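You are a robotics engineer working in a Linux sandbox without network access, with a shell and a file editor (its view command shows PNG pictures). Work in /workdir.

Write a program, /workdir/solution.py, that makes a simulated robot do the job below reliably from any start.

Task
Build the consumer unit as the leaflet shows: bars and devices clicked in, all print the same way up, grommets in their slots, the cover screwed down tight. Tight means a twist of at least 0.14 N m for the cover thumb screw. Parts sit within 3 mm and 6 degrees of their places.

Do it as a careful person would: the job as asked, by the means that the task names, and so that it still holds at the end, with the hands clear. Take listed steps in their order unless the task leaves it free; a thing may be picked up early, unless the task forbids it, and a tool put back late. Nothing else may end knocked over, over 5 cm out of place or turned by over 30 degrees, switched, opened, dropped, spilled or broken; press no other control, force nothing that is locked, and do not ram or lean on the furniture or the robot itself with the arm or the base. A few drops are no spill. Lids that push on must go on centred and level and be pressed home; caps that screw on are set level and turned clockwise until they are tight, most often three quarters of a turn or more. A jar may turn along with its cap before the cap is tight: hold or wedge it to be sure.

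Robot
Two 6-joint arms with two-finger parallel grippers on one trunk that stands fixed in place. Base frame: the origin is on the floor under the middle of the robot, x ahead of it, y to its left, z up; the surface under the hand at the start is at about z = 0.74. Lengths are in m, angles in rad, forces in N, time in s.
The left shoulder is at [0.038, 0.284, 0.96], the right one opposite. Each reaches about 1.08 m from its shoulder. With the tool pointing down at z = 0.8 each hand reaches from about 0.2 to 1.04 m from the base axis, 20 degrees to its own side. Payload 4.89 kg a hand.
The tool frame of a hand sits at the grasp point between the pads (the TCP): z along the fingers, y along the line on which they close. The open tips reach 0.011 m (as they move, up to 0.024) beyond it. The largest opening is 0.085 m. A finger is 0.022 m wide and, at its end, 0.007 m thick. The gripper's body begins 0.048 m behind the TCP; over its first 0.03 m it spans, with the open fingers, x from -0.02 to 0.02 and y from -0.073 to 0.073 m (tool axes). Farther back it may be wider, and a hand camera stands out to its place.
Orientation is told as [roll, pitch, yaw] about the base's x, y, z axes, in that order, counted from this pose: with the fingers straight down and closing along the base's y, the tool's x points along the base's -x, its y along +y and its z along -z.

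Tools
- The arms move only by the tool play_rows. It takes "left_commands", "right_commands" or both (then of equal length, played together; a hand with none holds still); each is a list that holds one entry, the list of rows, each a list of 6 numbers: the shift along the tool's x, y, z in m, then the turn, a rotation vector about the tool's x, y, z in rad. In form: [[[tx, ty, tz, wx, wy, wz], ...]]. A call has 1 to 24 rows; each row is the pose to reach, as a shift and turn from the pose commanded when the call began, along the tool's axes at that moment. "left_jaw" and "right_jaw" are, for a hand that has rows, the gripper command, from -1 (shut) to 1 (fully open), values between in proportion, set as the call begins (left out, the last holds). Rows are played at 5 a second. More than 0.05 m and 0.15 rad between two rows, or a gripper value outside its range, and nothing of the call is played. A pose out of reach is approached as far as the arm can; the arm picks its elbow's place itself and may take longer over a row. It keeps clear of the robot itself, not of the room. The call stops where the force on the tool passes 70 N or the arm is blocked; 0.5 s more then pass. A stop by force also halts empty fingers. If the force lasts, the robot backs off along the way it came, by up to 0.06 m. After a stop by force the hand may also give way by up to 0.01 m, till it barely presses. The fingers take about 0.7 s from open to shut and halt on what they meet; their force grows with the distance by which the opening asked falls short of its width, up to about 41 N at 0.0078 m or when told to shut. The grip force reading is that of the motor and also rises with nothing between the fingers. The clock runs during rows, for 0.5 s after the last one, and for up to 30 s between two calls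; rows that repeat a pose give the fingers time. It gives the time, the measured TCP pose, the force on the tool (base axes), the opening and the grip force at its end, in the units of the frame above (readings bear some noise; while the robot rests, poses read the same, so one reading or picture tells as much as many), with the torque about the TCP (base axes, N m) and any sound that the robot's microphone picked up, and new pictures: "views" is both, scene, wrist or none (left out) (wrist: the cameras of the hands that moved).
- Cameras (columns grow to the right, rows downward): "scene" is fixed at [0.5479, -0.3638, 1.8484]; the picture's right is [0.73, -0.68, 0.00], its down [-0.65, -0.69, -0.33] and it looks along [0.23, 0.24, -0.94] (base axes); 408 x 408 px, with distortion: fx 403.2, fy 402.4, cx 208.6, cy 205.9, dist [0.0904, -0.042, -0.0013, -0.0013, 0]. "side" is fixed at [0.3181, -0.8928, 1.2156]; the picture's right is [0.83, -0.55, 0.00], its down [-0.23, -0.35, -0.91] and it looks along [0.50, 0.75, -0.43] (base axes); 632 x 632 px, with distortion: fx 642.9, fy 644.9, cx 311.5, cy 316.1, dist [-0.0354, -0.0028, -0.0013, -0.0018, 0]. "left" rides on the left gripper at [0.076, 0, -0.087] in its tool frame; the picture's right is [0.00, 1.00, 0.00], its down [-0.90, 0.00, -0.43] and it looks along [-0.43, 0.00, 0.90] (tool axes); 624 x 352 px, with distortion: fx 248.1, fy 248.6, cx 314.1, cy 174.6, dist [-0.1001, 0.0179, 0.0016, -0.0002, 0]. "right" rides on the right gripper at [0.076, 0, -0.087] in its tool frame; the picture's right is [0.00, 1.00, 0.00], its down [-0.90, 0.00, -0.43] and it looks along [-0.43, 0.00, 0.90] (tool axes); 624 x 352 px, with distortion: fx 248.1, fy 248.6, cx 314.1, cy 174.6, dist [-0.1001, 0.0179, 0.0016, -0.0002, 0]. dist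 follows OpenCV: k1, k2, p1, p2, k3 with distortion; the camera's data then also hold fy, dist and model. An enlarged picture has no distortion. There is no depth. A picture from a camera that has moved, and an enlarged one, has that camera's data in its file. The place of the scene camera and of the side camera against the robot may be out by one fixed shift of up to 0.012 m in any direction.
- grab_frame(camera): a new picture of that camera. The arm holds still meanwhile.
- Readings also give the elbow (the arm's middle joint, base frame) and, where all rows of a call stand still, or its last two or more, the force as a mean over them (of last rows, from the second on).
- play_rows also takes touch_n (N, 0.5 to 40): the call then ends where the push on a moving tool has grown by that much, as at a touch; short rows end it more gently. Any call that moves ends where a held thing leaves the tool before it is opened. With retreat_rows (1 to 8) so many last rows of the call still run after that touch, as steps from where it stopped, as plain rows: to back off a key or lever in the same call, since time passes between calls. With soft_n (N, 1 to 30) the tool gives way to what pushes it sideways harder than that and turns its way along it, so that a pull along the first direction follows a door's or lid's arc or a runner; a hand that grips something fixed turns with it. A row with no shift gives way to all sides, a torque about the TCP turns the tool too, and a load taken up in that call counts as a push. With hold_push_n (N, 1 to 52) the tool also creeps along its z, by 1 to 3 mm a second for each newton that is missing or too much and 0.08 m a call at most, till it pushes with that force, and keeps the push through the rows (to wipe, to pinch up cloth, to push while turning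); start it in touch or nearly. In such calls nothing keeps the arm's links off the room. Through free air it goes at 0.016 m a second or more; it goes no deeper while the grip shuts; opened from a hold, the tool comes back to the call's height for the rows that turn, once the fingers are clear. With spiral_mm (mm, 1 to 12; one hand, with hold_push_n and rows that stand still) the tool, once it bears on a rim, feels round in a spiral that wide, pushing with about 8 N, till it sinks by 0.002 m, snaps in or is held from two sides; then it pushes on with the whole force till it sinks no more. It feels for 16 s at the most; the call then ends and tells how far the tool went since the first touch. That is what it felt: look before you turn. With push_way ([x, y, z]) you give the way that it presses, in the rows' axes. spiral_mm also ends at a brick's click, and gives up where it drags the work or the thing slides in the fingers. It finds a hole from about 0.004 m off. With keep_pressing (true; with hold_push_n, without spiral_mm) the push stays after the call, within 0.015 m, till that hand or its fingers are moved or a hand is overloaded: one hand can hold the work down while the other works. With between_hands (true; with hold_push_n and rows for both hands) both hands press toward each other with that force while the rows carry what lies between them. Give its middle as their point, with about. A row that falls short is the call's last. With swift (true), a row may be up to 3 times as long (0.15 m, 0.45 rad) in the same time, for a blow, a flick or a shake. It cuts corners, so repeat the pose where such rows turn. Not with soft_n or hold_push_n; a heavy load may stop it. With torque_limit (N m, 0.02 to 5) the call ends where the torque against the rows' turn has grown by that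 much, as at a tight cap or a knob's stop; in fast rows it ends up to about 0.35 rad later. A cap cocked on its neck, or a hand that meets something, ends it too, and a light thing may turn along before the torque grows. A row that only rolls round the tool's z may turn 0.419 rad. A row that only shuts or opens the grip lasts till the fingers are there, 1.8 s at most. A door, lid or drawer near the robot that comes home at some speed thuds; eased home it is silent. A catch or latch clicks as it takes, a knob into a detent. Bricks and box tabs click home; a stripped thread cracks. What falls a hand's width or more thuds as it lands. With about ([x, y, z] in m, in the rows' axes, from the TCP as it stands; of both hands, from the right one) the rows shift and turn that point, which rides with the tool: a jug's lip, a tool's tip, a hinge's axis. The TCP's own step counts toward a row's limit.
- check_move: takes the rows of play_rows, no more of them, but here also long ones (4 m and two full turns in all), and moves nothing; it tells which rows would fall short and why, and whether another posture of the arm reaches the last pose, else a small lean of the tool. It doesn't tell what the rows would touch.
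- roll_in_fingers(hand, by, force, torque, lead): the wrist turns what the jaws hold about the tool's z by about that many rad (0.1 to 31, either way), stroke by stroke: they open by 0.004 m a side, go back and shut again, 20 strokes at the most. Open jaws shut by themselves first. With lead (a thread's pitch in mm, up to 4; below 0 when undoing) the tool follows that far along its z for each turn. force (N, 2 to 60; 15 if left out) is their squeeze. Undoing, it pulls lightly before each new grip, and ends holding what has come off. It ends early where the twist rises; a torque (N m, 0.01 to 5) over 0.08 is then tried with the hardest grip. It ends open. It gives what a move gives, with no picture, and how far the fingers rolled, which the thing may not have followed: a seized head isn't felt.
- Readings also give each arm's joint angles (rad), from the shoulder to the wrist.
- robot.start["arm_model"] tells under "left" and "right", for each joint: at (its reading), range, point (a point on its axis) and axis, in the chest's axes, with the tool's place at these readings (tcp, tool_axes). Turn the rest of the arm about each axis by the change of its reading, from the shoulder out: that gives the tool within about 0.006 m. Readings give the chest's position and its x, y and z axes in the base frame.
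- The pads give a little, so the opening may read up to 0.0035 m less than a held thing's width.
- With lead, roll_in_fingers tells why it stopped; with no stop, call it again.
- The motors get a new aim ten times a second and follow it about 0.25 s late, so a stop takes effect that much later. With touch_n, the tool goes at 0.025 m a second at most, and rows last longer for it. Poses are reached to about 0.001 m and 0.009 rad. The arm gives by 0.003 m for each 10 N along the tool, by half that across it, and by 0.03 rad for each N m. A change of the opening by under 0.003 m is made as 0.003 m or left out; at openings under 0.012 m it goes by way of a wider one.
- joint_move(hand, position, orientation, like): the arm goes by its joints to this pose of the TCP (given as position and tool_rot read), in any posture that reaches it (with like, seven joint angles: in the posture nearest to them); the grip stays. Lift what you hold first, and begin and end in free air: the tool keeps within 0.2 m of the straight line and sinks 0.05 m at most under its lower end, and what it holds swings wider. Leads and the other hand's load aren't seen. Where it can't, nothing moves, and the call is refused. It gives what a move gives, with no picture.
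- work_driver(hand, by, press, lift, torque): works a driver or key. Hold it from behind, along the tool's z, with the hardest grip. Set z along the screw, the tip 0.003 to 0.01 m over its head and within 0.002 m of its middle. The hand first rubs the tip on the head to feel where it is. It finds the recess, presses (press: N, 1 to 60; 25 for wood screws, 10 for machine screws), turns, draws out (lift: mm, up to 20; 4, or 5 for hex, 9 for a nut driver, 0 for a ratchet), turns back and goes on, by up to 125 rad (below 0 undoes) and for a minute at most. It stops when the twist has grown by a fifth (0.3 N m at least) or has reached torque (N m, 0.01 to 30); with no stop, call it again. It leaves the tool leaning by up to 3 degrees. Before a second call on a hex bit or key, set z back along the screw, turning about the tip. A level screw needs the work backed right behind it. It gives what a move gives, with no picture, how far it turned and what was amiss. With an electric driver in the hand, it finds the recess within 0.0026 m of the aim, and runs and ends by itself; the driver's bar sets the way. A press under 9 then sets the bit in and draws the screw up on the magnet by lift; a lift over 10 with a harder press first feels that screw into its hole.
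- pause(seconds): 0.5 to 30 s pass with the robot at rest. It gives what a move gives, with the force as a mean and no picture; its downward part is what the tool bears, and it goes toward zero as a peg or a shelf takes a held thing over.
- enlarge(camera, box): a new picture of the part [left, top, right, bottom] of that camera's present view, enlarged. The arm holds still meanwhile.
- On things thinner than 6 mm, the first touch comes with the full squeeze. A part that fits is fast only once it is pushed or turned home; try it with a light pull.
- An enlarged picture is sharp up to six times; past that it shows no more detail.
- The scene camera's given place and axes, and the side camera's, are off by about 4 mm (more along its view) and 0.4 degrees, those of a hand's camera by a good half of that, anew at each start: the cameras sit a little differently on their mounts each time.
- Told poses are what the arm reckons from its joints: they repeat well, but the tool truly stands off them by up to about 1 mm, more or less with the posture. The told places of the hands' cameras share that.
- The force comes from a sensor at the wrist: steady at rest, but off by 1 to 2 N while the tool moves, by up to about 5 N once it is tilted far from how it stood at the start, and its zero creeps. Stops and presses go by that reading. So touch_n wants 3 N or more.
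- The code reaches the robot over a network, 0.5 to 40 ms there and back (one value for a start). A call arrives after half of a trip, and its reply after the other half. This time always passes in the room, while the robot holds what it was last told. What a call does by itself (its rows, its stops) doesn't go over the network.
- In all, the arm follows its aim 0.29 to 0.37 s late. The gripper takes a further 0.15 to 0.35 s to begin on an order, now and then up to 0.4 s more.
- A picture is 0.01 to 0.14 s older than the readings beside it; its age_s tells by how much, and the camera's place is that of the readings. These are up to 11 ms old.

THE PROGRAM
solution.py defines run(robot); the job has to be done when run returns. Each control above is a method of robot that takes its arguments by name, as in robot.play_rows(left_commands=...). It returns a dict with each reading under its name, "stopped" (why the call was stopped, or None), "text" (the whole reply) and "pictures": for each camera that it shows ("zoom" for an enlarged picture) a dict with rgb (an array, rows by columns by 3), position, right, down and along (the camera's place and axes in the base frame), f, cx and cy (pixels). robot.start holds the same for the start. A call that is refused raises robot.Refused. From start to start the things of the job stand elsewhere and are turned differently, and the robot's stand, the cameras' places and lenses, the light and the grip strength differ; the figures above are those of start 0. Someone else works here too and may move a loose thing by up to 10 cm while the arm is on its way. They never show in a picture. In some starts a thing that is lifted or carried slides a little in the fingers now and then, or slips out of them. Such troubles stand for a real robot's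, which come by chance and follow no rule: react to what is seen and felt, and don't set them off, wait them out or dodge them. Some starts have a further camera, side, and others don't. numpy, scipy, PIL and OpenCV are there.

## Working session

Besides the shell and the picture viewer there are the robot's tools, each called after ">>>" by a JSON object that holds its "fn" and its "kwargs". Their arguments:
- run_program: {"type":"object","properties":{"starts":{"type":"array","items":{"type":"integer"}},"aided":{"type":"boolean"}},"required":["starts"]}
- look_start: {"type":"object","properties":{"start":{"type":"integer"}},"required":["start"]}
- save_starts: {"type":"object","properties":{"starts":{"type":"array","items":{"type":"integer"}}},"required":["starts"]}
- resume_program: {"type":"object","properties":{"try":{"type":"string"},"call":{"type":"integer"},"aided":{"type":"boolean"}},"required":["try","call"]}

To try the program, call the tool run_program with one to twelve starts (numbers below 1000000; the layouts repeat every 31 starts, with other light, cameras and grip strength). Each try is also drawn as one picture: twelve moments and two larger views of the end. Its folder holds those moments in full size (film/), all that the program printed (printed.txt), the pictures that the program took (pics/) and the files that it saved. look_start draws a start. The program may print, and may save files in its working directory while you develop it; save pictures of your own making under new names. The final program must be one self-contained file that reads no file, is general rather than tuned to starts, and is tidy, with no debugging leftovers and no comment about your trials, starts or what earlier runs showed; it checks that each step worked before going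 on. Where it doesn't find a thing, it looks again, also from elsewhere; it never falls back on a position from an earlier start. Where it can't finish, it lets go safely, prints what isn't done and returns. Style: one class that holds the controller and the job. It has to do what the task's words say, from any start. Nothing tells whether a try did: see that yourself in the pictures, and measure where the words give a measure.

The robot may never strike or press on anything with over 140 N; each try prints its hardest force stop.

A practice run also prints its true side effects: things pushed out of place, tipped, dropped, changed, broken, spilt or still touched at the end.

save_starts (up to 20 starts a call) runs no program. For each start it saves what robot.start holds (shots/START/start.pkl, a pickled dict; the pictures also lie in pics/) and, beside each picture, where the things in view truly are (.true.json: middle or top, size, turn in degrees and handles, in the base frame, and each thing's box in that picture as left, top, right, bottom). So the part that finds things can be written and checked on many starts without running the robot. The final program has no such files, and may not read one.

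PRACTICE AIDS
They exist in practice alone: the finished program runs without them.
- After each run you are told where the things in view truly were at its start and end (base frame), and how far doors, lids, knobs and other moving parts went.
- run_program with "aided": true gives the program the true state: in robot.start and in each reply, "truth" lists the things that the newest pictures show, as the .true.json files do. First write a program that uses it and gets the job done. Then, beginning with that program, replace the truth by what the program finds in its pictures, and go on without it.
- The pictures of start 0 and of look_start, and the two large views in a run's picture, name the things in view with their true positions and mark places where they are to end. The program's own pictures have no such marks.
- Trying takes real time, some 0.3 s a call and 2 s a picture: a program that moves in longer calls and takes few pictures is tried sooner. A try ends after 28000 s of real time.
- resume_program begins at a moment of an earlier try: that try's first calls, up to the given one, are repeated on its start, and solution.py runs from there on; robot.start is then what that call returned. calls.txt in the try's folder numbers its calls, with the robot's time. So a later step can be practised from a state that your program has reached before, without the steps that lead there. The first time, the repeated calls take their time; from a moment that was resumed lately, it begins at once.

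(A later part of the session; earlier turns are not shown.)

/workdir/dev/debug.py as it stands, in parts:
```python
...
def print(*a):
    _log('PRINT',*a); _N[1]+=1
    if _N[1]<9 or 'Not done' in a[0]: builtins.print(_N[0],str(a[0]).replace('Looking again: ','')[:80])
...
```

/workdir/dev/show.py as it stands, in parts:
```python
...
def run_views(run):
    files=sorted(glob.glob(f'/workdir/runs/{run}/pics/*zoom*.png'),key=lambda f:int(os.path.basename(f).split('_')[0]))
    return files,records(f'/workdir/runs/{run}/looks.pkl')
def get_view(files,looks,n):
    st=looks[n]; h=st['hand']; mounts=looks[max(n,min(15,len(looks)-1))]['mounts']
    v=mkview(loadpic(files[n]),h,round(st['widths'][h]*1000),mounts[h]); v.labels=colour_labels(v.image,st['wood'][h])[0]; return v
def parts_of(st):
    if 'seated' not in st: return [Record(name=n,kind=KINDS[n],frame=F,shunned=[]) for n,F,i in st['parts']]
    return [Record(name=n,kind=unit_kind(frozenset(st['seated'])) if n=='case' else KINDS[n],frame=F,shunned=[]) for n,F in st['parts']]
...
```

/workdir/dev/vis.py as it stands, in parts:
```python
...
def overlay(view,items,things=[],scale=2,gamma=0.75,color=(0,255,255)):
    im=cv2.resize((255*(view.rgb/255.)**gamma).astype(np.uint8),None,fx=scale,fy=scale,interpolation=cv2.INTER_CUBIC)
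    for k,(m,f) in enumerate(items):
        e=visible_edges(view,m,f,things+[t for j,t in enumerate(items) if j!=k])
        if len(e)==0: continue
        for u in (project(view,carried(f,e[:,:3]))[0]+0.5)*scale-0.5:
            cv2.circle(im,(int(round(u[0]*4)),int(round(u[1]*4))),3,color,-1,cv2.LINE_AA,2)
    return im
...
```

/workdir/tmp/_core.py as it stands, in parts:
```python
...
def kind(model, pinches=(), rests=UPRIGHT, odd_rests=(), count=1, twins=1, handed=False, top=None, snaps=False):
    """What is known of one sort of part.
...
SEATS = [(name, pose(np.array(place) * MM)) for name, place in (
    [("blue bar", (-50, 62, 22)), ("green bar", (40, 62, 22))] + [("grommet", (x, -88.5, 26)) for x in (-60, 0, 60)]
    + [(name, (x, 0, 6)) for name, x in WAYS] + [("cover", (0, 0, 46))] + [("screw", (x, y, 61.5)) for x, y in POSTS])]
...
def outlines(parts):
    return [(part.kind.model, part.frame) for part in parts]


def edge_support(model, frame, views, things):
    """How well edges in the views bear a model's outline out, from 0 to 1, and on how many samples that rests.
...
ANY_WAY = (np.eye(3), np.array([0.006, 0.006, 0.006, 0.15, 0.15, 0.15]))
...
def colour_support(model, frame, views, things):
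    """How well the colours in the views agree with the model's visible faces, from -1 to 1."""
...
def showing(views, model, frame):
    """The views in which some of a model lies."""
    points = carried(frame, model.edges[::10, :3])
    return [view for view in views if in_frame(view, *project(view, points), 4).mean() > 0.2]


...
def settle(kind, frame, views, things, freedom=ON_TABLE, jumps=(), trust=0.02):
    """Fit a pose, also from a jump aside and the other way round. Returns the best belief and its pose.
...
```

```bash
cd /workdir && cat src/g_planning.py; cat dev/debug.py dev/stress.py dev/build.py
```

```text
# ---------------------------------------------------------------- planning

MARGINS = ((1, 1.2), (2, 2), (4, 3), (6, 5))
CROWDING = np.array([np.inf, 3.0, 0.7, 0.0])
LIFT = 0.095
EXTRA_MOVE = 4.0
HUB = np.array([0.7, 0.0])
SHARES = np.linspace(0, 1, 80)
BOW = np.sin(np.pi * SHARES).clip(0) ** 0.7
SWING_STRIDE, CARRY_STRIDE = 0.043, 0.025
PAD = np.array(list(product(range(-10, 11, 2), [0], range(-29, 0, 2)))) * MM
HAND_CORNERS = np.array([(91, 0, -81), (102, 0, -104), (-56, 0, -85)]) * MM
JOINT_BALL = 0.066 * unit(np.array([way for way in product(range(-2, 3), range(-2, 3), (-2, -1, 0)) if any(way)]))


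def terrain(things):
    """The height of the things over the table in cells of a millimetre, once for each of the margins."""
    heights, maps = np.full(3 * np.array(CELLS[::-1]), TABLE, np.float32), []
    solids = [carried(frame, s.points) for model, frame in things for s in model.solids]
    for points in sorted(solids, key=lambda points: points[:, 2].max()):
        cells = np.rint((points[:, :2] - CORNER) / MM).astype(np.int32)
        cv2.fillConvexPoly(heights, cv2.convexHull(cells), float(points[:, 2].max()))
    for wider, above in MARGINS:
        heights = cv2.dilate(heights, cv2.getStructuringElement(cv2.MORPH_ELLIPSE, (2 * wider + 1,) * 2))
        maps.append(heights + above * MM)
    return np.dstack(maps)


def under(grid, cell, points):
    """The values of a map of the table under these points."""
    cells = np.rint((points[..., :2] - CORNER) / cell).astype(int).clip(0, np.array(grid.shape[1::-1]) - 1)
    return grid[cells[..., 1], cells[..., 0]]


def margins_kept(land, points):
    """For each set of points, how many of the margins it keeps from the terrain."""
    return (points[..., 2:] > under(land, MM, points)).all(axis=1).sum(axis=1)


def spread(frames, points):
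    """The same points in each of a stack of frames."""
    return points @ frames[:, :3, :3].transpose(0, 2, 1) + frames[:, None, :3, 3]


def arm_skin(hand, joints, width):
    """For each posture: points on the finger pads, and points on the rest of the hand and on the arm."""
    tools, places = arm_chain(hand, joints)
    pads, rest = hand_skin(round(width / MM))
    balls = (places[:, :, None] + JOINT_BALL).reshape(len(joints), -1, 3)
    return spread(tools, pads), np.hstack([spread(tools, rest), balls])


def clearance(hand, joints, width, land):
    """How many margins the finger pads keep in each posture; the rest of the hand and the arm need one more."""
    pads, rest = arm_skin(hand, joints, width)
    return np.minimum(margins_kept(land, pads), margins_kept(land, rest) - 1).clip(0)


@lru_cache(maxsize=None)
def grip_table(name):
    """The grips that hold a kind of part: tool poses on it, widths, how weak each is and how unfit for seating."""
    model, rows = KINDS[name].model, []
    for tip, axes, width in KINDS[name].pinches:
        tool = pose(tip - axes[:, 2] * tip_reach(width), axes)
        sides = [carried(pose(tip, axes), PAD + [0, side * (width / 2 - 0.7 * MM), 0]) for side in (-1, 1)]
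        touch = inside(model, sides[0]).any(axis=1) & inside(model, sides[1]).any(axis=1)
        if touch.sum() < (3 if name == "screw" else 8):
            continue
        if not inside(model, carried(tool, np.vstack(hand_skin(round(width / MM) + 4, 2)))).any():
            patch = carried(pose(tip, axes), PAD[touch].mean(axis=0))
            rows.append((tool, width, min((30 / touch.sum()) ** 1.5, 9), (np.linalg.norm(patch[:2]) / 0.008) ** 2))
    return Record(**dict(zip(("tools", "widths", "weakness", "unfit"), map(np.array, zip(*rows)))))


def posture_costs(hand, tools, widths, land, shunned):
    """The cost of each tool pose: infinite if it is out of reach, cannot be lifted or runs into the terrain."""
    joints, reached = arm_joints(hand, tools)
    reached &= arm_joints(hand, tools + (pose(LIFT * UP) - np.eye(4)))[1]
    wrist = WRIST_LINK * np.sin(joints @ [0, 1, 1, -1, 0, 0]) - TOOL_LENGTH * tools[:, 2, 2] - 0.069
    tips = tip_reach(widths) * tools[:, 2, 2] - 0.0122 * np.abs(tools[:, 2, 0])
    reached &= tools[:, 2, 3] + np.min([wrist, tips, *HAND_CORNERS @ tools[:, 2, :3].T], axis=0) > TABLE
    lean = np.arccos(-tools[:, 2, 2].clip(-1, 1)) / np.radians(45)
    costs = np.where(reached, lean ** 2 + 2 * lean ** 4 * (tools[:, 2, 0] < 0) + 0.3 / joints[:, 2].clip(0.1), np.inf)
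    failures = sum(((tools[:, :3, :3] * tool[:3, :3]).sum(axis=(1, 2)) > 2.9)
                   & (np.linalg.norm(tools[:, :3, 3] - tool[:3, 3], axis=1) < 0.03) for tool in shunned)
    costs += np.where(failures < 3, 6 * failures, np.inf)
    for width in np.unique(widths[reached]) if land is not None else ():
        chosen = reached & (widths == width)
        costs[chosen] += CROWDING[clearance(hand, joints[chosen], width, land)]
    return costs


def grip_costs(part, frames, land=None, wanted=True, slant=0.25):
    """For each frame of the part, hand and grip: the cost, and which twin of the frame gives it.

    The line on which the fingers close may rise by the slant at most.
    """
    grips, turned = grip_table(part.name), np.array(frames)[:, None] @ part.kind.twins
    upward = np.einsum("ftk,gkj->ftgj", turned[..., 2, :3], grips.tools[:, :3, 1:3])
    f, t, g = np.nonzero((np.abs(upward[..., 0]) < slant) & (upward[..., 1] < -0.2) & wanted)
    costs = np.full((len(HANDS),) + upward.shape[:3], np.inf)
    for index, hand in enumerate(HANDS):
        costs[index, f, t, g] = posture_costs(hand, turned[f, t] @ grips.tools[g], grips.widths[g], land, part.shunned)
    return costs.min(axis=2).swapaxes(0, 1), costs.argmin(axis=2).swapaxes(0, 1)


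def poke(part, spot, land, step=0):
    """The hand and the tool pose with which shut fingers best press on a spot of a part and then make a step."""
    tools = []
    for yaw, lean in product(range(0, 360, 45), (0, 15, 30, 45)):
        axes = level(part.frame)[:3, :3] @ turn("z", yaw) @ POINT_DOWN @ turn("y", lean)
        tools.append(pose(spot - axes @ [-0.011 * np.sign(lean), 0, tip_reach(0.0)], axes))
    ends = np.array([shifted(tool, 6 * MM * UP + share * step) for share in (0, 1) for tool in tools])
    costs = np.array([sum(np.split(posture_costs(hand, ends, np.zeros(len(ends)), land, []), 2)) for hand in HANDS])
    if costs.min() == np.inf:
        raise RuntimeError(f"the top of the {part.name} cannot be reached")
    h, t = np.unravel_index(costs.argmin(), costs.shape)
    return HANDS[h], tools[t]


def way_out(part, land, bench):
    """The level step that best takes a part away from what stands around it, and towards the arms."""
    steps = np.array([turn("z", yaw) @ [length, 0, 0] for yaw in range(0, 360, 20) for length in (0.02, 0.035, 0.05)])
    points = carried(part.frame, part.kind.model.faces.points[::5])
    swept = points + steps[:, None, None] * np.linspace(0.2, 1, 5)[:, None, None]
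    blocked = (under(land[..., 0], MM, swept) > swept[..., 2] + 3 * MM).mean(axis=(1, 2))
    crowded = cv2.GaussianBlur(land[::3, ::3, 0] - TABLE + 0.1 * (bench == 0), (0, 0), 12)
    ends = points.mean(axis=0) + steps
    return steps[(blocked + under(crowded, CELL, ends) + 0.05 * np.linalg.norm(ends[:, :2] - HUB, axis=1)).argmin()]


def table_stops(kind, land, bare):
    """Poses on free spots of the table in which a part may be set down between two moves."""
    free = (land[::3, ::3, 0] < TABLE + 2 * MM) & bare
    room = CELL * cv2.distanceTransform(free.astype(np.uint8), cv2.DIST_L2, 3)
    places = CORNER + CELL * np.dstack(np.meshgrid(*map(np.arange, CELLS)))
    near = np.min([np.linalg.norm(places - arm_base(hand)[:2], axis=2) for hand in HANDS], axis=0) < 0.89
    worth = np.minimum(room, kind.model.radius + 0.04) - 0.15 * np.linalg.norm(places - HUB, axis=2)
    worth[~near | (room < 0.02)] = -np.inf
    frames = []
    for _ in range(16):
        spot = places.reshape(-1, 2)[worth.argmax()]
        worth[np.linalg.norm(places - spot, axis=2) < 0.06] = -np.inf
        frames += [pose((*spot, 0), turn("z", yaw)) @ shifted(rest, -carried(rest, kind.model.centre) * [1, 1, 0])
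                   for rest in kind.rests for yaw in range(0, 360, 20)]
    frames = np.array(frames)
    return frames[under(room, CELL, spread(frames, kind.model.faces.points[::5])).min(axis=1) > 8 * MM]


def plan(part, goals, land, stops):
    """The first move of the cheapest way that brings a part to one of its goals (frame, cost), or None.

    A move keeps one grip. stops() gives the poses in which the part may be set down and taken anew;
    without goals, the part is just to be moved to one of these.
    """
    grips, askew = grip_table(part.name), np.abs(part.frame[2, :3]).max() < 0.99
    (start,), (start_twins,) = grip_costs(part, [part.frame], land, slant=0.85 if askew else 0.25)
    start += grips.weakness
    best, end = Record(cost=np.inf), np.zeros_like(start)

    def better(frame, costs, twins, rest, final):
        h, g = np.unravel_index((start + costs).argmin(), start.shape)
        move = Record(part=part, hand=HANDS[h], grip=grips.tools[g], width=grips.widths[g], final=final, goal=frame,
                      start=part.frame @ part.kind.twins[start_twins[h, g]], twin=part.kind.twins[twins[h, g]],
                      cost=(start + costs).min() + rest)
        return move if move.cost < best.cost else best

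    if goals:
        ends, end_twins = grip_costs(part, [frame for frame, _ in goals], land)
        ends = 1.5 * ends + grips.weakness + grips.unfit + np.array([cost for _, cost in goals])[:, None, None]
        for (frame, _), costs, twins in zip(goals, ends, end_twins):
            best = better(frame, costs, twins, 0, True)
        end = ends.min(axis=0) + grips.weakness
    frames = stops() if start.min() + end.min() + EXTRA_MOVE < best.cost else ()
    if len(frames):
        bounds = grip_costs(part, frames)[0]
        onward = (bounds + end).min(axis=(1, 2))
        end = np.minimum(end, (bounds + onward[:, None, None]).min(axis=0) + grips.weakness + 2 * EXTRA_MOVE)
        least = (bounds + start).min(axis=(1, 2)) + (bounds + end).min(axis=(1, 2)) + EXTRA_MOVE
        for index in np.argsort(least)[:400]:
            if least[index] >= best.cost - 0.5:
                break
            wanted = np.minimum(start, end).min(axis=0) < best.cost - EXTRA_MOVE
            (costs,), (twins,) = grip_costs(part, frames[index:index + 1], land, wanted)
            best = better(frames[index], costs, twins, (costs + end).min() + EXTRA_MOVE, False)
    return best if best.cost < np.inf else None


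def viewpoint(hand, eye, target, present):
    """The tool pose, nearest to the present one, from which the camera looks at a target from about this place."""
    for pull in np.arange(0, 0.3, 0.03):
        place = eye - pull * unit((eye - arm_base(hand)) * [1, 1, 0])
        aimed = Rotation.align_vectors([target - place], [-UP])[0].as_matrix()
        axes = [aimed @ turn("z", roll) @ POINT_DOWN @ turn("y", 12) for roll in range(0, 360, 15)]
        tools = np.array([pose(place - each @ CAMERA[:3, 3], each) for each in axes])
        joints, reached = arm_joints(hand, tools)
        if reached.any():
            break
    return tools[np.where(reached, np.abs(joints - arm_joints(hand, present)[0]).sum(axis=1), np.inf).argmin()]


def swung(hand, start, end):
    """The postures on the way from one tool pose to another if all joints turn evenly."""
    first, last = arm_joints(hand, start)[0], arm_joints(hand, end)[0]
    return first + np.outer(SHARES, last - first)


def progress(tools):
    """How far it is along a path to each of its poses; a turn counts as a shift of 0.3 m to the radian."""
    turns = Rotation.from_matrix(tools[1:, :3, :3] @ tools[:-1, :3, :3].transpose(0, 2, 1)).magnitude()
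    return np.r_[0, np.cumsum(np.maximum(np.linalg.norm(np.diff(tools[:, :3, 3], axis=0), axis=1), 0.3 * turns) + 1e-9)]


def in_rows(hand, joints, stride):
    """The tool poses along a path of postures, a stride apart."""
    way = progress(arm_chain(hand, joints)[0])
    steps = np.linspace(0, way[-1], int(way[-1] / stride) + 2)
    return list(arm_chain(hand, np.stack([np.interp(steps, way, angles) for angles in joints.T], axis=1))[0])


def swing_route(hand, start, end, width, land):
    """Tool poses, a row apart, that take an empty hand from one pose to another, in an arch over the terrain."""
    def arched(arch):
        return swung(hand, start, end) - np.outer(arch * BOW, [0, 1, 0, 1, 0, 0])

    def cost(arch):
        return 3 * arch + CROWDING[clearance(hand, arched(arch), width, land + 8 * MM)].clip(0, 100).sum()

    return in_rows(hand, arched(min((0, 0.06, 0.12, 0.2, 0.3, 0.45), key=cost)), SWING_STRIDE)[1:]


def carry_route(hand, start, end, width, load, land, bench):
    """Tool poses, a row apart, that take a load (points in the tool's frame) from over one pose to over another.

    The load stays just clear of the terrain and, where it can, over bare table and far from the edge.
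    """
    ground = cv2.dilate(land[..., -1], np.ones((17, 17))) + 8 * MM + 0.04 * np.ptp(load, axis=0).max()
    crowded = cv2.blur((land[::3, ::3, 0] > TABLE + 0.004).astype(np.float32), (25, 25))
    inland, even = CELL * cv2.distanceTransform(bench, cv2.DIST_L2, 3), arm_chain(hand, swung(hand, start, end))[0]
    straight, ways = start[:3, 3] + np.outer(SHARES, (end - start)[:3, 3]), []
    bulges = product((-0.16, -0.08, 0, 0.06, 0.12), (-0.08, 0, 0.08), [0])
    for places in [even[:, :3, 3]] + [straight + np.outer(BOW, bulge) for bulge in bulges]:
        tools = even.copy()
        tools[:, :3, 3] = places
        points = np.hstack([spread(tools, load), *arm_skin(hand, arm_joints(hand, tools)[0], width)])
        lifts = (under(ground, MM, points) - points[..., 2]).max(axis=1)
        lifts[[0, -1]] = lifts[[0, -1]].clip(0)
        way = progress(tools)
        tools[:, 2, 3] = (places[:, 2] + lifts - 0.8 * (np.abs(way - way[:, None]) - 0.015).clip(0)).max(axis=1)
        joints, reached = arm_joints(hand, tools)
        falls = spread(tools, load)[..., 2].min(axis=1) - TABLE
        risks = 0.1 + 3 * falls + under(crowded, CELL, places) \
            + 10 * np.exp(-under(inland, CELL, places) / (0.015 + 0.45 * falls))
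        faults = (~reached).sum() + (np.abs(np.diff(joints, axis=0)) > 0.3).sum() \
            + (clearance(hand, joints, width, land) < 3).sum()
        ways.append((np.diff(progress(tools)) @ risks[1:] + 2 * faults, joints))
    return in_rows(hand, min(ways, key=score_of)[1], CARRY_STRIDE)


# ================================================================ DEV ONLY
import pickle, time, copy, traceback, builtins
_T0=time.time(); _LOG=open('log.txt','w'); _A=[None]; _LOOKS=[]; _N=[0,0]; _R=[{}]; _HOOK=[None]
def _log(*a):
    _LOG.write(f"{_N[0]:4d} {_R[0].get('time_s',0):6.0f} "+' '.join(str(x) for x in a)+'\n'); _LOG.flush()
def _mm(v): return '['+' '.join(f'{x:.1f}' for x in np.asarray(v)*1000)+']'
def _st(T): s=step_of(T); return _mm(s[:3])+'['+' '.join(f'{x:.1f}' for x in np.degrees(s[3:]))+']'
def _tilt(T): return int(round(np.degrees(np.arccos(np.clip(-T[2,2],-1,1)))*np.sign(T[2,0]+1e-9)))
def _r(x): return round(float(x),2)
def print(*a):
    _log('PRINT',*a); _N[1]+=1
    if _N[1]<9 or 'Not done' in a[0]: builtins.print(_N[0],str(a[0]).replace('Looking again: ','')[:80])
def _state(a): return dict(parts=[(p.name,p.frame) for p in a.parts],lost=[(p.name,p.frame) for p in a.lost],seated=sorted(a.seated),mounts=dict(a.mounts),wood=dict(a.wood),surveys=a.surveys,
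    held=a.held and (a.held.part.name,a.held.hand,a.held.grip,a.held.width),tools=dict(a.tools),widths=dict(a.widths),call=_N[0])
class _Robot:
    def __init__(s,r): s._r=r; s.start=r.start; s.Refused=r.Refused
    def __getattr__(s,n):
        f=getattr(s._r,n)
        def g(**k):
            if _HOOK[0]: _HOOK[0](n,k)
            r=f(**k); _N[0]+=1
            if 'time_s' in r: _R[0]=r
            if r.get('truth'): _A[0]=r['truth']
            if r.get('heard') or (r.get('stopped') and 'as much as was asked' not in r['stopped']): _log('  !',n,r.get('heard') or '',(r.get('stopped') or '')[:160])
            return r
        return g
def _wrap(name):
    def deco(w):
        f=getattr(Assembler,name); setattr(Assembler,name,lambda s,*a,**k: w(f,s,*a,**k))
    return deco
@_wrap('look')
def _(f,s,hand,points=None):
    v=f(s,hand,points); v.n=len(_LOOKS); _LOOKS.append(dict(_state(s),hand=hand,truth=_A[0])); pickle.dump(_LOOKS[-1],_LF); _LF.flush(); return v
_LF=open('looks.pkl','wb'); _SF=open('states.pkl','wb')
@_wrap('survey')
def _(f,s):
    t=time.time(); n=len(_LOOKS); f(s); _log('survey',f'#{n}',round(time.time()-t),'s; missing',[n for n in KINDS if s.missing(n)],'case',[_st(c.frame) for c in s.named('case')],*([_st(m) for m in s.mounts.values()] if s.surveys==1 else []))
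    pickle.dump((s.bench,{h:{k:v for k,v in l.items() if k in('f','cx','cy')} for h,l in s.lenses.items()}),open('bench.pkl','wb'))
@_wrap('hunt')
def _(f,s,lost,views):
    t=time.time(); n=len(_LOOKS); r=f(s,lost,views); _log(' hunt',f'#{n}..{len(_LOOKS)}',lost.name,'last',_mm(middle(lost)),r,round(time.time()-t),'s',[_st(p.frame) for p in s.named(lost.name)]); return r
_search=search
def search(name,around,width,views,things):
    t=time.time(); r=_search(name,around,width,views,things); _log('  search',name,width,_r(r[0]),_st(r[1]),round(time.time()-t),'s'); return r
for _name in ('advance','tighten','draw_case_near'):
    @_wrap(_name)
    def _(f,s,index,_name=_name):
        pickle.dump(_state(s),_SF); _SF.flush(); _log('==',_name if _name!='advance' else '',index,SEATS[index][0],'real',round(time.time()-_T0)); return f(s,index)
@_wrap('grasp')
def _(f,s,m):
    end=getattr(m,'goal',m.start)@getattr(m,'twin',np.eye(4))@m.grip
    _log('move',m.part.name,m.hand,'w',round(m.width*1000),'tilt',_tilt(m.start@m.grip),'>',_tilt(end),'cost',round(getattr(m,'cost',0),1),'final' if getattr(m,'final',0) else '','from',_mm(m.start[:3,3]),'tip',_mm(carried(m.grip,[0,0,tip_reach(m.width)])))
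    r=f(s,m); _log(' grasp',r,'w',s.widths[m.hand],'F',_R[0][m.hand+'_wrist_force']); return r
@_wrap('confirm')
def _(f,s,p,views,*x):
    old=p.frame; r=f(s,p,views,*x); d,a=gap(old,p.frame)
    if len(views)==1 or r<0.6: _log(' confirm',f'#{views[0].n}',p.name,_r(r),_st(inverse(old)@p.frame) if d>1.5*MM or a>0.03 else '')
    return r
@_wrap('measure_held')
def _(f,s,v):
    old=s.held.grip; p=s.held.part; c=pose(p.kind.model.centre)
    try: f(s,v)
    finally: _log(' held',f'#{v.n}',*[_r(belief(p.kind.model,F,[v],s.others(p))) for F in [p.frame]+[p.frame@HALF_TURN]*p.kind.handed],_st(inverse(c)@old@inverse(s.held.grip)@c))
@_wrap('measure_case')
def _(f,s,v):
    h=s.case; old=h.frame
    try: F=f(s,v)
    except RuntimeError: F=fit(h.kind.model,old,[v],s.others(h),NEAR_CAMERA); raise
    finally: a,n=edge_support(h.kind.model,F,[v],s.others(h)); _log(' case',f'#{v.n}',_r(a),int(n),_st(inverse(old)@F))
    return F
@_wrap('feel')
def _(f,s,hand,T,stride=0.005):
    n=_N[0]; r=f(s,hand,T,stride)
    if r>1.5*MM or _N[0]-n>2: _log(' feel calls',_N[0]-n,'off',_mm(s.tools[hand][:3,3]-T[:3,3]),'F',_R[0][hand+'_wrist_force'])
    return r
@_wrap('push_down')
def _(f,s,hand,F,*x,**k):
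    a=s.tools[hand]; r=f(s,hand,F,*x,**k)
    if F>2: _log(' push',F,k or '',_mm(s.tools[hand][:3,3]-a[:3,3]),'F',_R[0][hand+'_wrist_force'],'w',s.widths[hand])
    return r
@_wrap('misfit')
def _(f,s,hand,p,seat):
    r=f(s,hand,p,seat); c=pose(p.kind.model.centre); _log(' misfit',_st(inverse(s.named('case')[0].frame@seat@c)@p.frame@c),'snapped',s.snapped); return r
@_wrap('roll')
def _(f,s,hand,angle):
    z=s.tools[hand][2,3]; r=f(s,hand,angle); _log(' roll',round(angle,1),r,'z',_mm([z-TABLE,s.tools[hand][2,3]-TABLE]),'w',s.widths[hand],_R[0]['text'].split('\n')[-1][:200]); return r
@_wrap('press')
def _(f,s,p):
    _log(' press',p.name,'at',_mm(middle(p))); return f(s,p)
@_wrap('draw_out')
def _(f,s,p):
    _log(' draw_out',p.name,'at',_mm(middle(p))); f(s,p); _log('  to',_mm(middle(p)))
@_wrap('recover')
def _(f,s):
    if s.held: _log('recover',s.held.part.name,'w',s.widths[s.held.hand],'at',_mm(middle(s.held.part)))
    f(s)
def _restore(a,st,bench):
    if 'seated' not in st: st=dict(st,lost=[],seated=[i for n,F,i in st['parts'] if i is not None],parts=[(n,F) for n,F,i in st['parts'] if i is None])
    a.seated=frozenset(st['seated'])
    for n,F in st['parts']: a.add(n,F)
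    a.lost=[Record(name=n,kind=KINDS[n],frame=F,shunned=[]) for n,F in st['lost']]
    a.mounts.update(st['mounts']); a.wood=st['wood']; a.surveys=st['surveys']; a.bench=bench; a.bare=cv2.erode(bench,np.ones((21,21)))>0; a.unsure=False
def run(robot):
    r=_Robot(robot); _R[0]=robot.start
    if _RESUME:
        import base64,zlib
        st,bench,lenses=pickle.loads(zlib.decompress(base64.b64decode(_RESUME)))
        r.start=dict(robot.start,pictures={h:dict(l,rgb=np.zeros((352,624,3))) for h,l in lenses.items()}); _N[0]=st['call']
    a=Assembler(r)
    if _RESUME: _restore(a,st,bench)
    try: _EXP(a) if _EXP else a.build()
    except SystemExit: pass
    except Exception: _log(traceback.format_exc()); builtins.print(traceback.format_exc()[-600:])
    builtins.print('seated',len(a.seated),'troubles',_N[1],'real',round(time.time()-_T0))
_EXP=None
def _stress(a,p,always=()):
    import random
    f=a.follow; done={}
    def follow(hand,path,opening=None,**k):
        if a.held and len(path)>2 and not k and sys._getframe(1).f_code.co_name=='run_route' and not a.unsure:
            name=a.held.part.name; key=(name,len(a.seated))
            if done.get(key,0)<2 and (random.random()<p or name in always and key not in done):
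                done[key]=done.get(key,0)+1; cut=min(len(path)-1,random.randrange(1,int(len(path)*1.2)))
                f(hand,path[:cut]); _log('INJECT',name,cut,len(path),_mm(middle(a.held.part)))
                return f(hand,path[cut:cut+3]+[path[min(cut+2,len(path)-1)]]*2,a.widths[hand]+0.008)
        return f(hand,path,opening,**k)
    a.follow=follow; a.build()
import sys
def _EXP(a): _stress(a,0.15,('cover','screw'))
"""python3 dev/build.py [final | dev [RUN_DIR CALL [exp.py]]]"""
import glob,sys,pickle,base64,zlib
src='\n\n'.join(open(f).read() for f in sorted(glob.glob('/workdir/src/[a-z]_*.py')))
def records(path):
    out=[]
    with open(path,'rb') as f:
        while True:
            try: out.append(pickle.load(f))
            except EOFError: return out
if __name__=='__main__':
    if sys.argv[1:2]!=['final']:
        res=None
        if len(sys.argv)>3 and sys.argv[2]!='-':
            st=[s for s in records(sys.argv[2]+'/states.pkl') if s['call']==int(sys.argv[3])][-1]
            res=base64.b64encode(zlib.compress(pickle.dumps((st,*pickle.load(open(sys.argv[2]+'/bench.pkl','rb')))))).decode()
        src+=f'\n_RESUME={res!r}\n'+open('/workdir/dev/debug.py').read()+(open(sys.argv[4]).read() if len(sys.argv)>4 else '')
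    open('/workdir/solution.py','w').write(src); compile(src,'solution.py','exec'); print(len(src.splitlines()),'lines')
```

```bash
cd /workdir && ls runs/020* && d=$(ls -d runs/020*start31) && grep -n "cover" $d/log.txt | cut -c1-220 | head -50
```

```text
runs/020_start2:
bench.pkl
calls.txt
film
film.png
log.txt
looks.pkl
pics
printed.txt
solution.py
states.pkl

runs/020_start31:
bench.pkl
calls.txt
film
film.png
log.txt
looks.pkl
pics
printed.txt
solution.py
states.pkl

runs/020_start32:
bench.pkl
calls.txt
film
film.png
log.txt
looks.pkl
pics
printed.txt
solution.py
states.pkl

runs/020_start36:
bench.pkl
calls.txt
film
film.png
log.txt
looks.pkl
pics
printed.txt
solution.py
states.pkl

runs/020_start37:
bench.pkl
calls.txt
film
film.png
log.txt
looks.pkl
pics
printed.txt
solution.py
states.pkl

runs/020_start40:
bench.pkl
calls.txt
film
film.png
log.txt
looks.pkl
pics
printed.txt
solution.py
states.pkl

runs/020_start42:
bench.pkl
calls.txt
film
film.png
log.txt
looks.pkl
pics
printed.txt
solution.py
states.pkl

runs/020_start43:
bench.pkl
calls.txt
film
film.png
log.txt
looks.pkl
pics
printed.txt
solution.py
states.pkl

runs/020_start44:
bench.pkl
calls.txt
film
film.png
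log.txt
looks.pkl
pics
printed.txt
solution.py
states.pkl

runs/020_start7:
bench.pkl
calls.txt
film
film.png
log.txt
looks.pkl
pics
printed.txt
solution.py
states.pkl
32:  89    194 recover green bar w 0.0648 at [710.5 -432.1 841.9]
77: 199    398 recover grommet w 0.0201 at [757.3 -7.5 874.6]
108: 286    566 recover grommet w 0.0201 at [751.8 -119.5 873.1]
119: 331    642 recover grommet w 0.0399 at [672.2 -363.0 849.1]
247: 602   1115 recover blue breaker w 0.0532 at [846.4 -36.5 877.9]
352: 827   1512 == draw_case_near 15 cover real 1849
360: 839   1537 recover screw w 0.0284 at [668.8 252.3 844.8]
367: 880   1599 == draw_case_near 15 cover real 1955
373: 893   1638 == draw_case_near 15 cover real 1990
374: 893   1638 ==  15 cover real 1990
375: 893   1638 move cover left w 53 tilt 0 > 0 cost 2.8 final from [839.9 303.4 740.0] tip [0.0 0.0 12.0]
376: 896   1647  confirm #247 cover 0.86 
377: 899   1652  confirm #248 cover 0.84 
379: 904   1660 INJECT cover 1 9 [839.0 263.9 852.0]
380: 905   1662 PRINT Looking again: the cover slipped in the fingers.
381: 905   1662 recover cover w 0.0621 at [834.7 145.8 868.8]
382: 938   1718  confirm #249 cover 0.08 
387: 956   1770   search cover 0.04 0.9 [841.1 228.4 772.4][-12.6 -10.1 -101.7] 10 s
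388: 956   1770  hunt #267..271 cover last [834.7 145.8 868.8] True 37 s ['[841.1 228.4 772.4][-12.6 -10.1 -101.7]']
390: 956   1770 ==  15 cover real 2168
391: 956   1770 move cover left w 53 tilt 14 > 0 cost 6.4 final from [841.1 228.4 772.4] tip [0.0 0.0 12.0]
392: 958   1783  confirm #271 cover 0.91 
393: 961   1787  confirm #272 cover 0.89 
395: 966   1797 INJECT cover 6 7 [828.4 -8.9 891.2]
396: 967   1798 PRINT Looking again: the cover slipped in the fingers.
397: 967   1798 recover cover w 0.0621 at [829.3 -8.5 893.1]
399: 999   1844  confirm #273 cover 0.09 
401: 999   1844  hunt #287..287 cover last [829.3 -8.5 893.1] True 0 s ['[1143.6 174.3 740.0][0.0 -0.0 -159.4]']
403: 999   1844 ==  15 cover real 2296
404: 999   1844  draw_out cover at [1143.6 174.3 751.5]
405: 999   1844 PRINT Looking again: the top of the cover cannot be reached.
407:1031   1906  confirm #287 cover 0.03 
408:1041   1940   search cover 0.04 0.4 [1137.7 207.4 827.4][44.7 90.7 -106.2] 9 s
409:1041   1940   search cover 0.08 0.39 [1133.3 202.7 829.0][-78.6 -50.2 -43.9] 9 s
410:1041   1940   search cover 0.14 0.31 [1116.8 199.2 867.9][-67.2 71.7 91.1] 13 s
411:1041   1940  hunt #301..305 cover last [1143.6 174.3 751.5] False 59 s []
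412:1041   1940 survey #287 123 s; missing ['cover'] case ['[830.7 -8.7 740.0][0.0 0.0 -90.4]']
413:1041   1940 ==  15 cover real 2432
414:1041   1940 PRINT Looking again: the cover is not found.
416:1082   2036   search cover 0.04 0.32 [1116.3 199.6 860.2][-65.7 73.1 89.4] 17 s
417:1082   2036   search cover 0.08 0.31 [1113.1 198.5 865.0][-64.2 73.4 88.6] 11 s
418:1082   2036   search cover 0.14 0.3 [1100.1 196.9 851.1][-75.4 67.8 87.9] 10 s
419:1082   2036  hunt #319..323 cover last [1143.6 174.3 751.5] False 60 s []
420:1082   2036 survey #305 122 s; missing ['cover'] case ['[828.8 -8.7 740.0][-0.0 0.0 -89.3]']
421:1082   2036 ==  15 cover real 2568
422:1082   2036 PRINT Looking again: the cover is not found.
424:1113   2097  confirm #323 cover 0.44 [0.7 -1.5 -0.0][-0.0 -0.0 1.4]
425:1123   2130   search cover 0.04 0.47 [1155.8 214.5 817.3][50.4 87.3 -104.9] 7 s
426:1123   2130  hunt #337..341 cover last [1143.6 174.3 751.5] True 35 s ['[1096.1 89.4 740.0][0.0 -0.0 95.5]']
428:1123   2130 ==  15 cover real 2669
```

```bash
cd /workdir && cat dev/show.py dev/t_survey.py; sed -n 395,404p runs/020_start31/log.txt | cut -c1-250; sed -n 1,153p src/d_vision.py
```

```text
"""python3 dev/show.py RUN n [n..] [-raw] : looks with the believed parts drawn in"""
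from vis import *
from build import records
def run_views(run):
    files=sorted(glob.glob(f'/workdir/runs/{run}/pics/*zoom*.png'),key=lambda f:int(os.path.basename(f).split('_')[0]))
    return files,records(f'/workdir/runs/{run}/looks.pkl')
def get_view(files,looks,n):
    st=looks[n]; h=st['hand']; mounts=looks[max(n,min(15,len(looks)-1))]['mounts']
    v=mkview(loadpic(files[n]),h,round(st['widths'][h]*1000),mounts[h]); v.labels=colour_labels(v.image,st['wood'][h])[0]; return v
def parts_of(st):
    if 'seated' not in st: return [Record(name=n,kind=KINDS[n],frame=F,shunned=[]) for n,F,i in st['parts']]
    return [Record(name=n,kind=unit_kind(frozenset(st['seated'])) if n=='case' else KINDS[n],frame=F,shunned=[]) for n,F in st['parts']]
if __name__=='__main__':
    files,looks=run_views(sys.argv[1]); ims=[]
    for n in map(int,[a for a in sys.argv[2:] if a[0]!='-']):
        v=get_view(files,looks,n); st=looks[min(n+1,len(looks)-1)] if '-next' in sys.argv else looks[n]
        ims.append(overlay(v,[] if '-raw' in sys.argv else outlines(parts_of(st)),scale=1))
    Image.fromarray(np.vstack([np.hstack([np.pad(i,((0,max(j.shape[0] for j in ims)-i.shape[0]),(0,max(j.shape[1] for j in ims)-i.shape[1]),(0,0))) for i in (ims+[ims[0]*0])[k:k+2]]) for k in range(0,len(ims),2)]) if len(ims)>1 else ims[0]).save('/workdir/tmp/v.png')
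"""python3 dev/t_survey.py RUN.. : replay the first survey of runs, print all beliefs of small parts"""
import sys,time; sys.path.insert(0,'/workdir/dev')
from show import *
exec(open('/workdir/src/h_job.py').read())
class Replay(Assembler):
    def __init__(s,run,first=0):
        s.files,s.looks=run_views(run); s.n=first; s.views=[]
        s.mounts={h:np.eye(4) for h in HANDS}; s.wood=dict.fromkeys(HANDS,110.); s.parts,s.lost,s.shunned,s.seated=[],[],[],frozenset(); s.bench=None; s.surveys=0
    def look_from(s,hand,eye,target):
        v=mkview(loadpic(s.files[s.n]),hand,85,s.mounts[hand]); v.labels,v.wood=colour_labels(v.image,s.wood[hand]); s.n+=1; s.views.append(v); return v
    def hunt(s,*a): return True
if __name__=='__main__':
    for run in sys.argv[1:]:
        t=time.time(); a=Replay(run); a.survey()
        B=[(p.name,round(float(belief(p.kind.model,p.frame,showing(a.views,p.kind.model,p.frame),a.others(p))),2)) for p in a.parts]
        print(run,round(time.time()-t),'missing',[n for n in KINDS if a.missing(n)],[b for b in B if b[1]<0.66 or b[0]=='screw'],flush=True)
        pickle.dump(([(p.name,p.frame) for p in a.parts],a.mounts,a.bench,[v.pose for v in a.views]),open(f'/workdir/tmp/sv_{run}.pkl','wb'))
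 966   1797 INJECT cover 6 7 [828.4 -8.9 891.2]
 967   1798 PRINT Looking again: the cover slipped in the fingers.
 967   1798 recover cover w 0.0621 at [829.3 -8.5 893.1]
 999   1844  confirm #273 case 0.48 
 999   1844  confirm #273 cover 0.09 
 999   1844  hunt #287..287 screw last [668.8 252.3 844.8] True 1 s ['[633.2 161.8 749.9][-63.8 72.6 63.8]', '[898.7 220.1 753.2][-99.0 -150.3 -0.0]']
 999   1844  hunt #287..287 cover last [829.3 -8.5 893.1] True 0 s ['[1143.6 174.3 740.0][0.0 -0.0 -159.4]']
 999   1844 survey #273 97 s; missing [] case ['[827.4 -8.5 740.0][0.0 -0.0 -92.1]']
 999   1844 ==  15 cover real 2296
 999   1844  draw_out cover at [1143.6 174.3 751.5]
# ---------------------------------------------------------------- pictures

def project(view, points):
    """Pixels and depths of base-frame points."""
    local = carried(inverse(view.pose), points)
    return local[:, :2] / np.maximum(local[:, 2:], 1e-3) * view.focal + view.centre, local[:, 2]


def in_frame(view, pixels, depth, margin):
    size = np.array(view.image.shape[1::-1])
    return (depth > 0.03) & (pixels >= margin).all(axis=1) & (pixels <= size - 1 - margin).all(axis=1)


def sample(image, pixels):
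    pixels = np.asarray(pixels, np.float32)
    return cv2.remap(image, pixels[..., 0], pixels[..., 1], cv2.INTER_LINEAR, borderMode=cv2.BORDER_REPLICATE)


def visible_edges(view, model, frame, things):
    """The model's edge samples that this view shows."""
    edges = model.edges
    points, eye = carried(frame, edges[:, :3]), view.pose[:3, 3]
    rays = unit(eye - points) @ frame[:3, :3]
    first, second = (rays * edges[:, 6:9]).sum(axis=1), (rays * edges[:, 9:12]).sum(axis=1)
    keep = in_frame(view, *project(view, points), 4) & (np.maximum(first, second) > 0)
    keep &= ((edges[:, 12] == 0) | (first * second < 0)) & (np.abs((rays * edges[:, 3:6]).sum(axis=1)) < 0.95)
    others = [thing for thing in things if thing[0] is not model or not np.array_equal(thing[1], frame)]
    keep[keep] = ~hidden(points[keep], eye, [(model, frame)] + view.blinds + others)
    return edges[keep]


def edge_lines(view, frame, edges):
    """Places, pixels, pixel normals and pixels per metre of edge samples."""
    points = carried(frame, edges[:, :3])
    pixels, depth = project(view, points)
    along = unit(project(view, points + 0.2 * MM * edges[:, 3:6] @ frame[:3, :3].T)[0] - pixels)
    return points, pixels, along[:, ::-1] * [1, -1], view.focal / depth


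def edge_contrast(view, pixels, normals, offsets):
    """How clear an edge lies across each normal at these pixel offsets: 1 is about the least that counts."""
    along = normals[:, ::-1] * [-1, 1]
    offsets = np.r_[offsets[0] - 1, offsets, offsets[-1] + 1]
    line = pixels[:, None] + offsets[None, :, None] * normals[:, None]
    strips = [sample(view.image, line + k * along[:, None]) for k in (-2, 0, 2)]
    mean = sum(strips) / 3
    across = np.linalg.norm(mean[:, 2:] - mean[:, :-2], axis=2)
    lengthwise = np.linalg.norm(strips[2] - strips[0], axis=2)[:, 1:-1] / 2
    return across, np.maximum(across - lengthwise, 0) / (5 + 0.09 * mean[:, 1:-1].mean(axis=2))


def match_edges(view, pixels, normals, reach):
    """Offset in pixels to the nearest clear edge along each normal, and a weight for it."""
    span = int(np.ceil(reach)) + 1
    offsets = np.arange(-span, span + 1.0)
    across, contrast = edge_contrast(view, pixels, normals, offsets)
    before, here, after = across[:, :-2], across[:, 1:-1], across[:, 2:]
    worth = np.where((here >= before) & (here > after), np.tanh(contrast[:, 1:-1] / 2.5), 0)
    best = (worth * np.exp(-0.5 * (offsets[1:-1] / (0.6 * reach)) ** 2)).argmax(axis=1)
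    pick = np.arange(len(best)), best
    bend = np.minimum(before[pick] - 2 * here[pick] + after[pick], -1e-6)
    fine = np.clip(0.5 * (before[pick] - after[pick]) / bend, -0.5, 0.5)
    return offsets[1:-1][best] + fine, np.clip(3 * worth[pick] - 0.5, 0, 1)


def edge_equations(view, frame, edges, reach):
    """Weighted linear equations for a base-frame shift of each edge sample (reach in metres)."""
    points, pixels, normals, scale = edge_lines(view, frame, edges)
    reach = max(1.5, reach * np.median(scale))
    offset, weight = match_edges(view, pixels, normals, reach)
    slopes = np.stack([((project(view, points + 1e-4 * axis)[0] - pixels) * normals).sum(axis=1) / 1e-4
                       for axis in np.eye(3)], axis=1)
    weight = np.sqrt(weight / (1 + (offset / (0.4 * reach)) ** 2)) / (0.6 + 0.3 * reach)
    return points, slopes * weight[:, None], offset * weight


def twist_columns(frame, points, slopes):
    """Slopes against a shift and turn of the frame, in its own axes."""
    return np.hstack([slopes @ frame[:3, :3], np.cross(points - frame[:3, 3], slopes) @ frame[:3, :3]])


def fit(model, frame, views, things, freedom, reaches=(4, 3, 2, 1.2, 0.7, 0.5)):
    """Fit a model's pose to the edges in the views.

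    freedom is (axes, spreads): how far the model may shift along and turn about these axes.
    """
    axes, spreads = freedom
    pivot = pose(carried(frame, model.centre), axes)
    held, step = inverse(pivot) @ frame, np.zeros(6)
    for reach in reaches:
        seen = [(view, visible_edges(view, model, frame, things)) for view in views]
        for _ in range(2):
            rows, values = [np.diag(1 / spreads)], [-step / spreads]
            for view, edges in seen:
                if len(edges) >= 6:
                    points, slopes, offsets = edge_equations(view, frame, edges, reach * MM)
                    rows.append(twist_columns(pose(carried(frame, model.centre), axes), points, slopes) / 3)
                    values.append(offsets / 3)
            step += np.linalg.lstsq(np.vstack(rows), np.concatenate(values), rcond=None)[0]
            frame = pivot @ pose_of(step) @ held
    return frame


def calibrate(parts, views, mounts, reaches):
    """Fit how the cameras sit on the hands together with the places of the parts on the table."""
    first_view, first_part = 6 * len(HANDS), 6 * len(HANDS) + 3 * len(views)
    spreads = np.r_[np.tile([3 * MM] * 3 + [0.005] * 3, len(HANDS)), np.full(3 * len(views), 0.3 * MM),
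                    np.tile([0.01, 0.01, 0.2], len(parts))]
    state = np.r_[np.concatenate([step_of(mounts[hand]) for hand in HANDS]), np.zeros(len(spreads) - first_view)]
    for reach in reaches:
        normal, right = np.diag(spreads ** -2), -state / spreads ** 2
        things = outlines(parts)
        for (v, view), (p, part) in product(enumerate(views), enumerate(parts)):
            edges = visible_edges(view, part.kind.model, part.frame, things)
            if len(edges) >= 6:
                points, slopes, offsets = edge_equations(view, part.frame, edges, reach * MM)
                rows = np.hstack([-twist_columns(view.pose, points, slopes), -slopes,
                                  twist_columns(pose(part.frame[:3, 3]), points, slopes)[:, [0, 1, 5]]]) / 2
                columns = np.r_[6 * HANDS.index(view.hand) + np.arange(6), first_view + 3 * v + np.arange(3),
                                first_part + 3 * p + np.arange(3)]
                normal[np.ix_(columns, columns)] += rows.T @ rows
                right[columns] += rows.T @ offsets / 2
        change = np.linalg.solve(normal, right)
        state[:first_part] += change[:first_part]
        mounts.update({hand: pose_of(step) for hand, step in zip(HANDS, state[:first_view].reshape(-1, 6))})
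        for view, slip in zip(views, state[first_view:first_part].reshape(-1, 3)):
            view.pose = shifted(view.told @ mounts[view.hand], slip)
        for part, (x, y, yaw) in zip(parts, change[first_part:].reshape(-1, 3)):
            part.frame = pose(part.frame[:3, 3] + [x, y, 0], turn("z", np.degrees(yaw)) @ part.frame[:3, :3])


def outlines(parts):
    return [(part.kind.model, part.frame) for part in parts]


def edge_support(model, frame, views, things):
    """How well edges in the views bear a model's outline out, from 0 to 1, and on how many samples that rests.

    The worst of the model's three directions counts half, so that a part that slid along its length is noticed.
    """
    hits, counts = np.zeros(3), np.zeros(3)
    for view in views:
        edges = visible_edges(view, model, frame, things)
        rays = carried(inverse(frame), view.pose[:3, 3]) - edges[:, :3]
        edges = edges[(rays * edges[:, 6:9]).sum(axis=1) * (rays * edges[:, 9:12]).sum(axis=1) < 0]
        if len(edges) >= 6:
            _, pixels, normals, scale = edge_lines(view, frame, edges)
            offset, weight = match_edges(view, pixels, normals, 3.0)
            axes = np.abs(edges[:, 3:6]).argmax(axis=1)
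            hits += np.bincount(axes, weight * np.exp(-0.5 * (offset / np.maximum(1.2, 0.7 * MM * scale)) ** 2), 3)
            counts += np.bincount(axes, minlength=3)
    overall, few = hits.sum() / (counts.sum() + 10), 0.1 * counts.sum() + 5
    return (overall + ((hits + few * overall) / (counts + few)).min()) / 2, counts.sum()
```

```bash
cd /workdir && cat > tmp/x1.py <<'E'
import sys; sys.path.insert(0,'/workdir/dev')
from show import *
run='020_start31'
files,looks=run_views(run)
views=[get_view(files,looks,n) for n in range(273,287)]
P=parts_of(looks[287])
print([(p.name,np.round(p.frame[:3,3]*1000)) for p in P])
c=[p for p in P if p.name=='cover'][0]; oth=outlines([p for p in P if p is not c])
vs=showing(views,c.kind.model,c.frame)
print(len(vs),colour_support(c.kind.model,c.frame,vs,oth),edge_support(c.kind.model,c.frame,vs,oth))
case=[p for p in P if p.name=='case'][0]
F=case.frame@SEATS[15][1]; vs2=showing(views,c.kind.model,F)
print('seat',settle(c.kind,F,views,oth,ANY_WAY)[0])
ims=[overlay(v,outlines(P),scale=1) for v in vs[:2]+vs2[:2]]
while len(ims)<4: ims.append(ims[0]*0)
Image.fromarray(np.vstack([np.hstack(ims[:2]),np.hstack(ims[2:4])])).save('/workdir/tmp/v.png')
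E
python3 tmp/x1.py
```

```text
[('leaflet', array([1019.,  -26.,  741.])), ('stand', array([680., 105., 740.])), ('screw', array([633., 162., 750.])), ('case', array([827.,  -8., 740.])), ('cover', array([1144.,  174.,  740.])), ('screw', array([899., 220., 753.]))]
2 0.8656220866332127 (np.float64(0.5115904356156878), np.float64(79.0))
seat 0.8409132610992716
```

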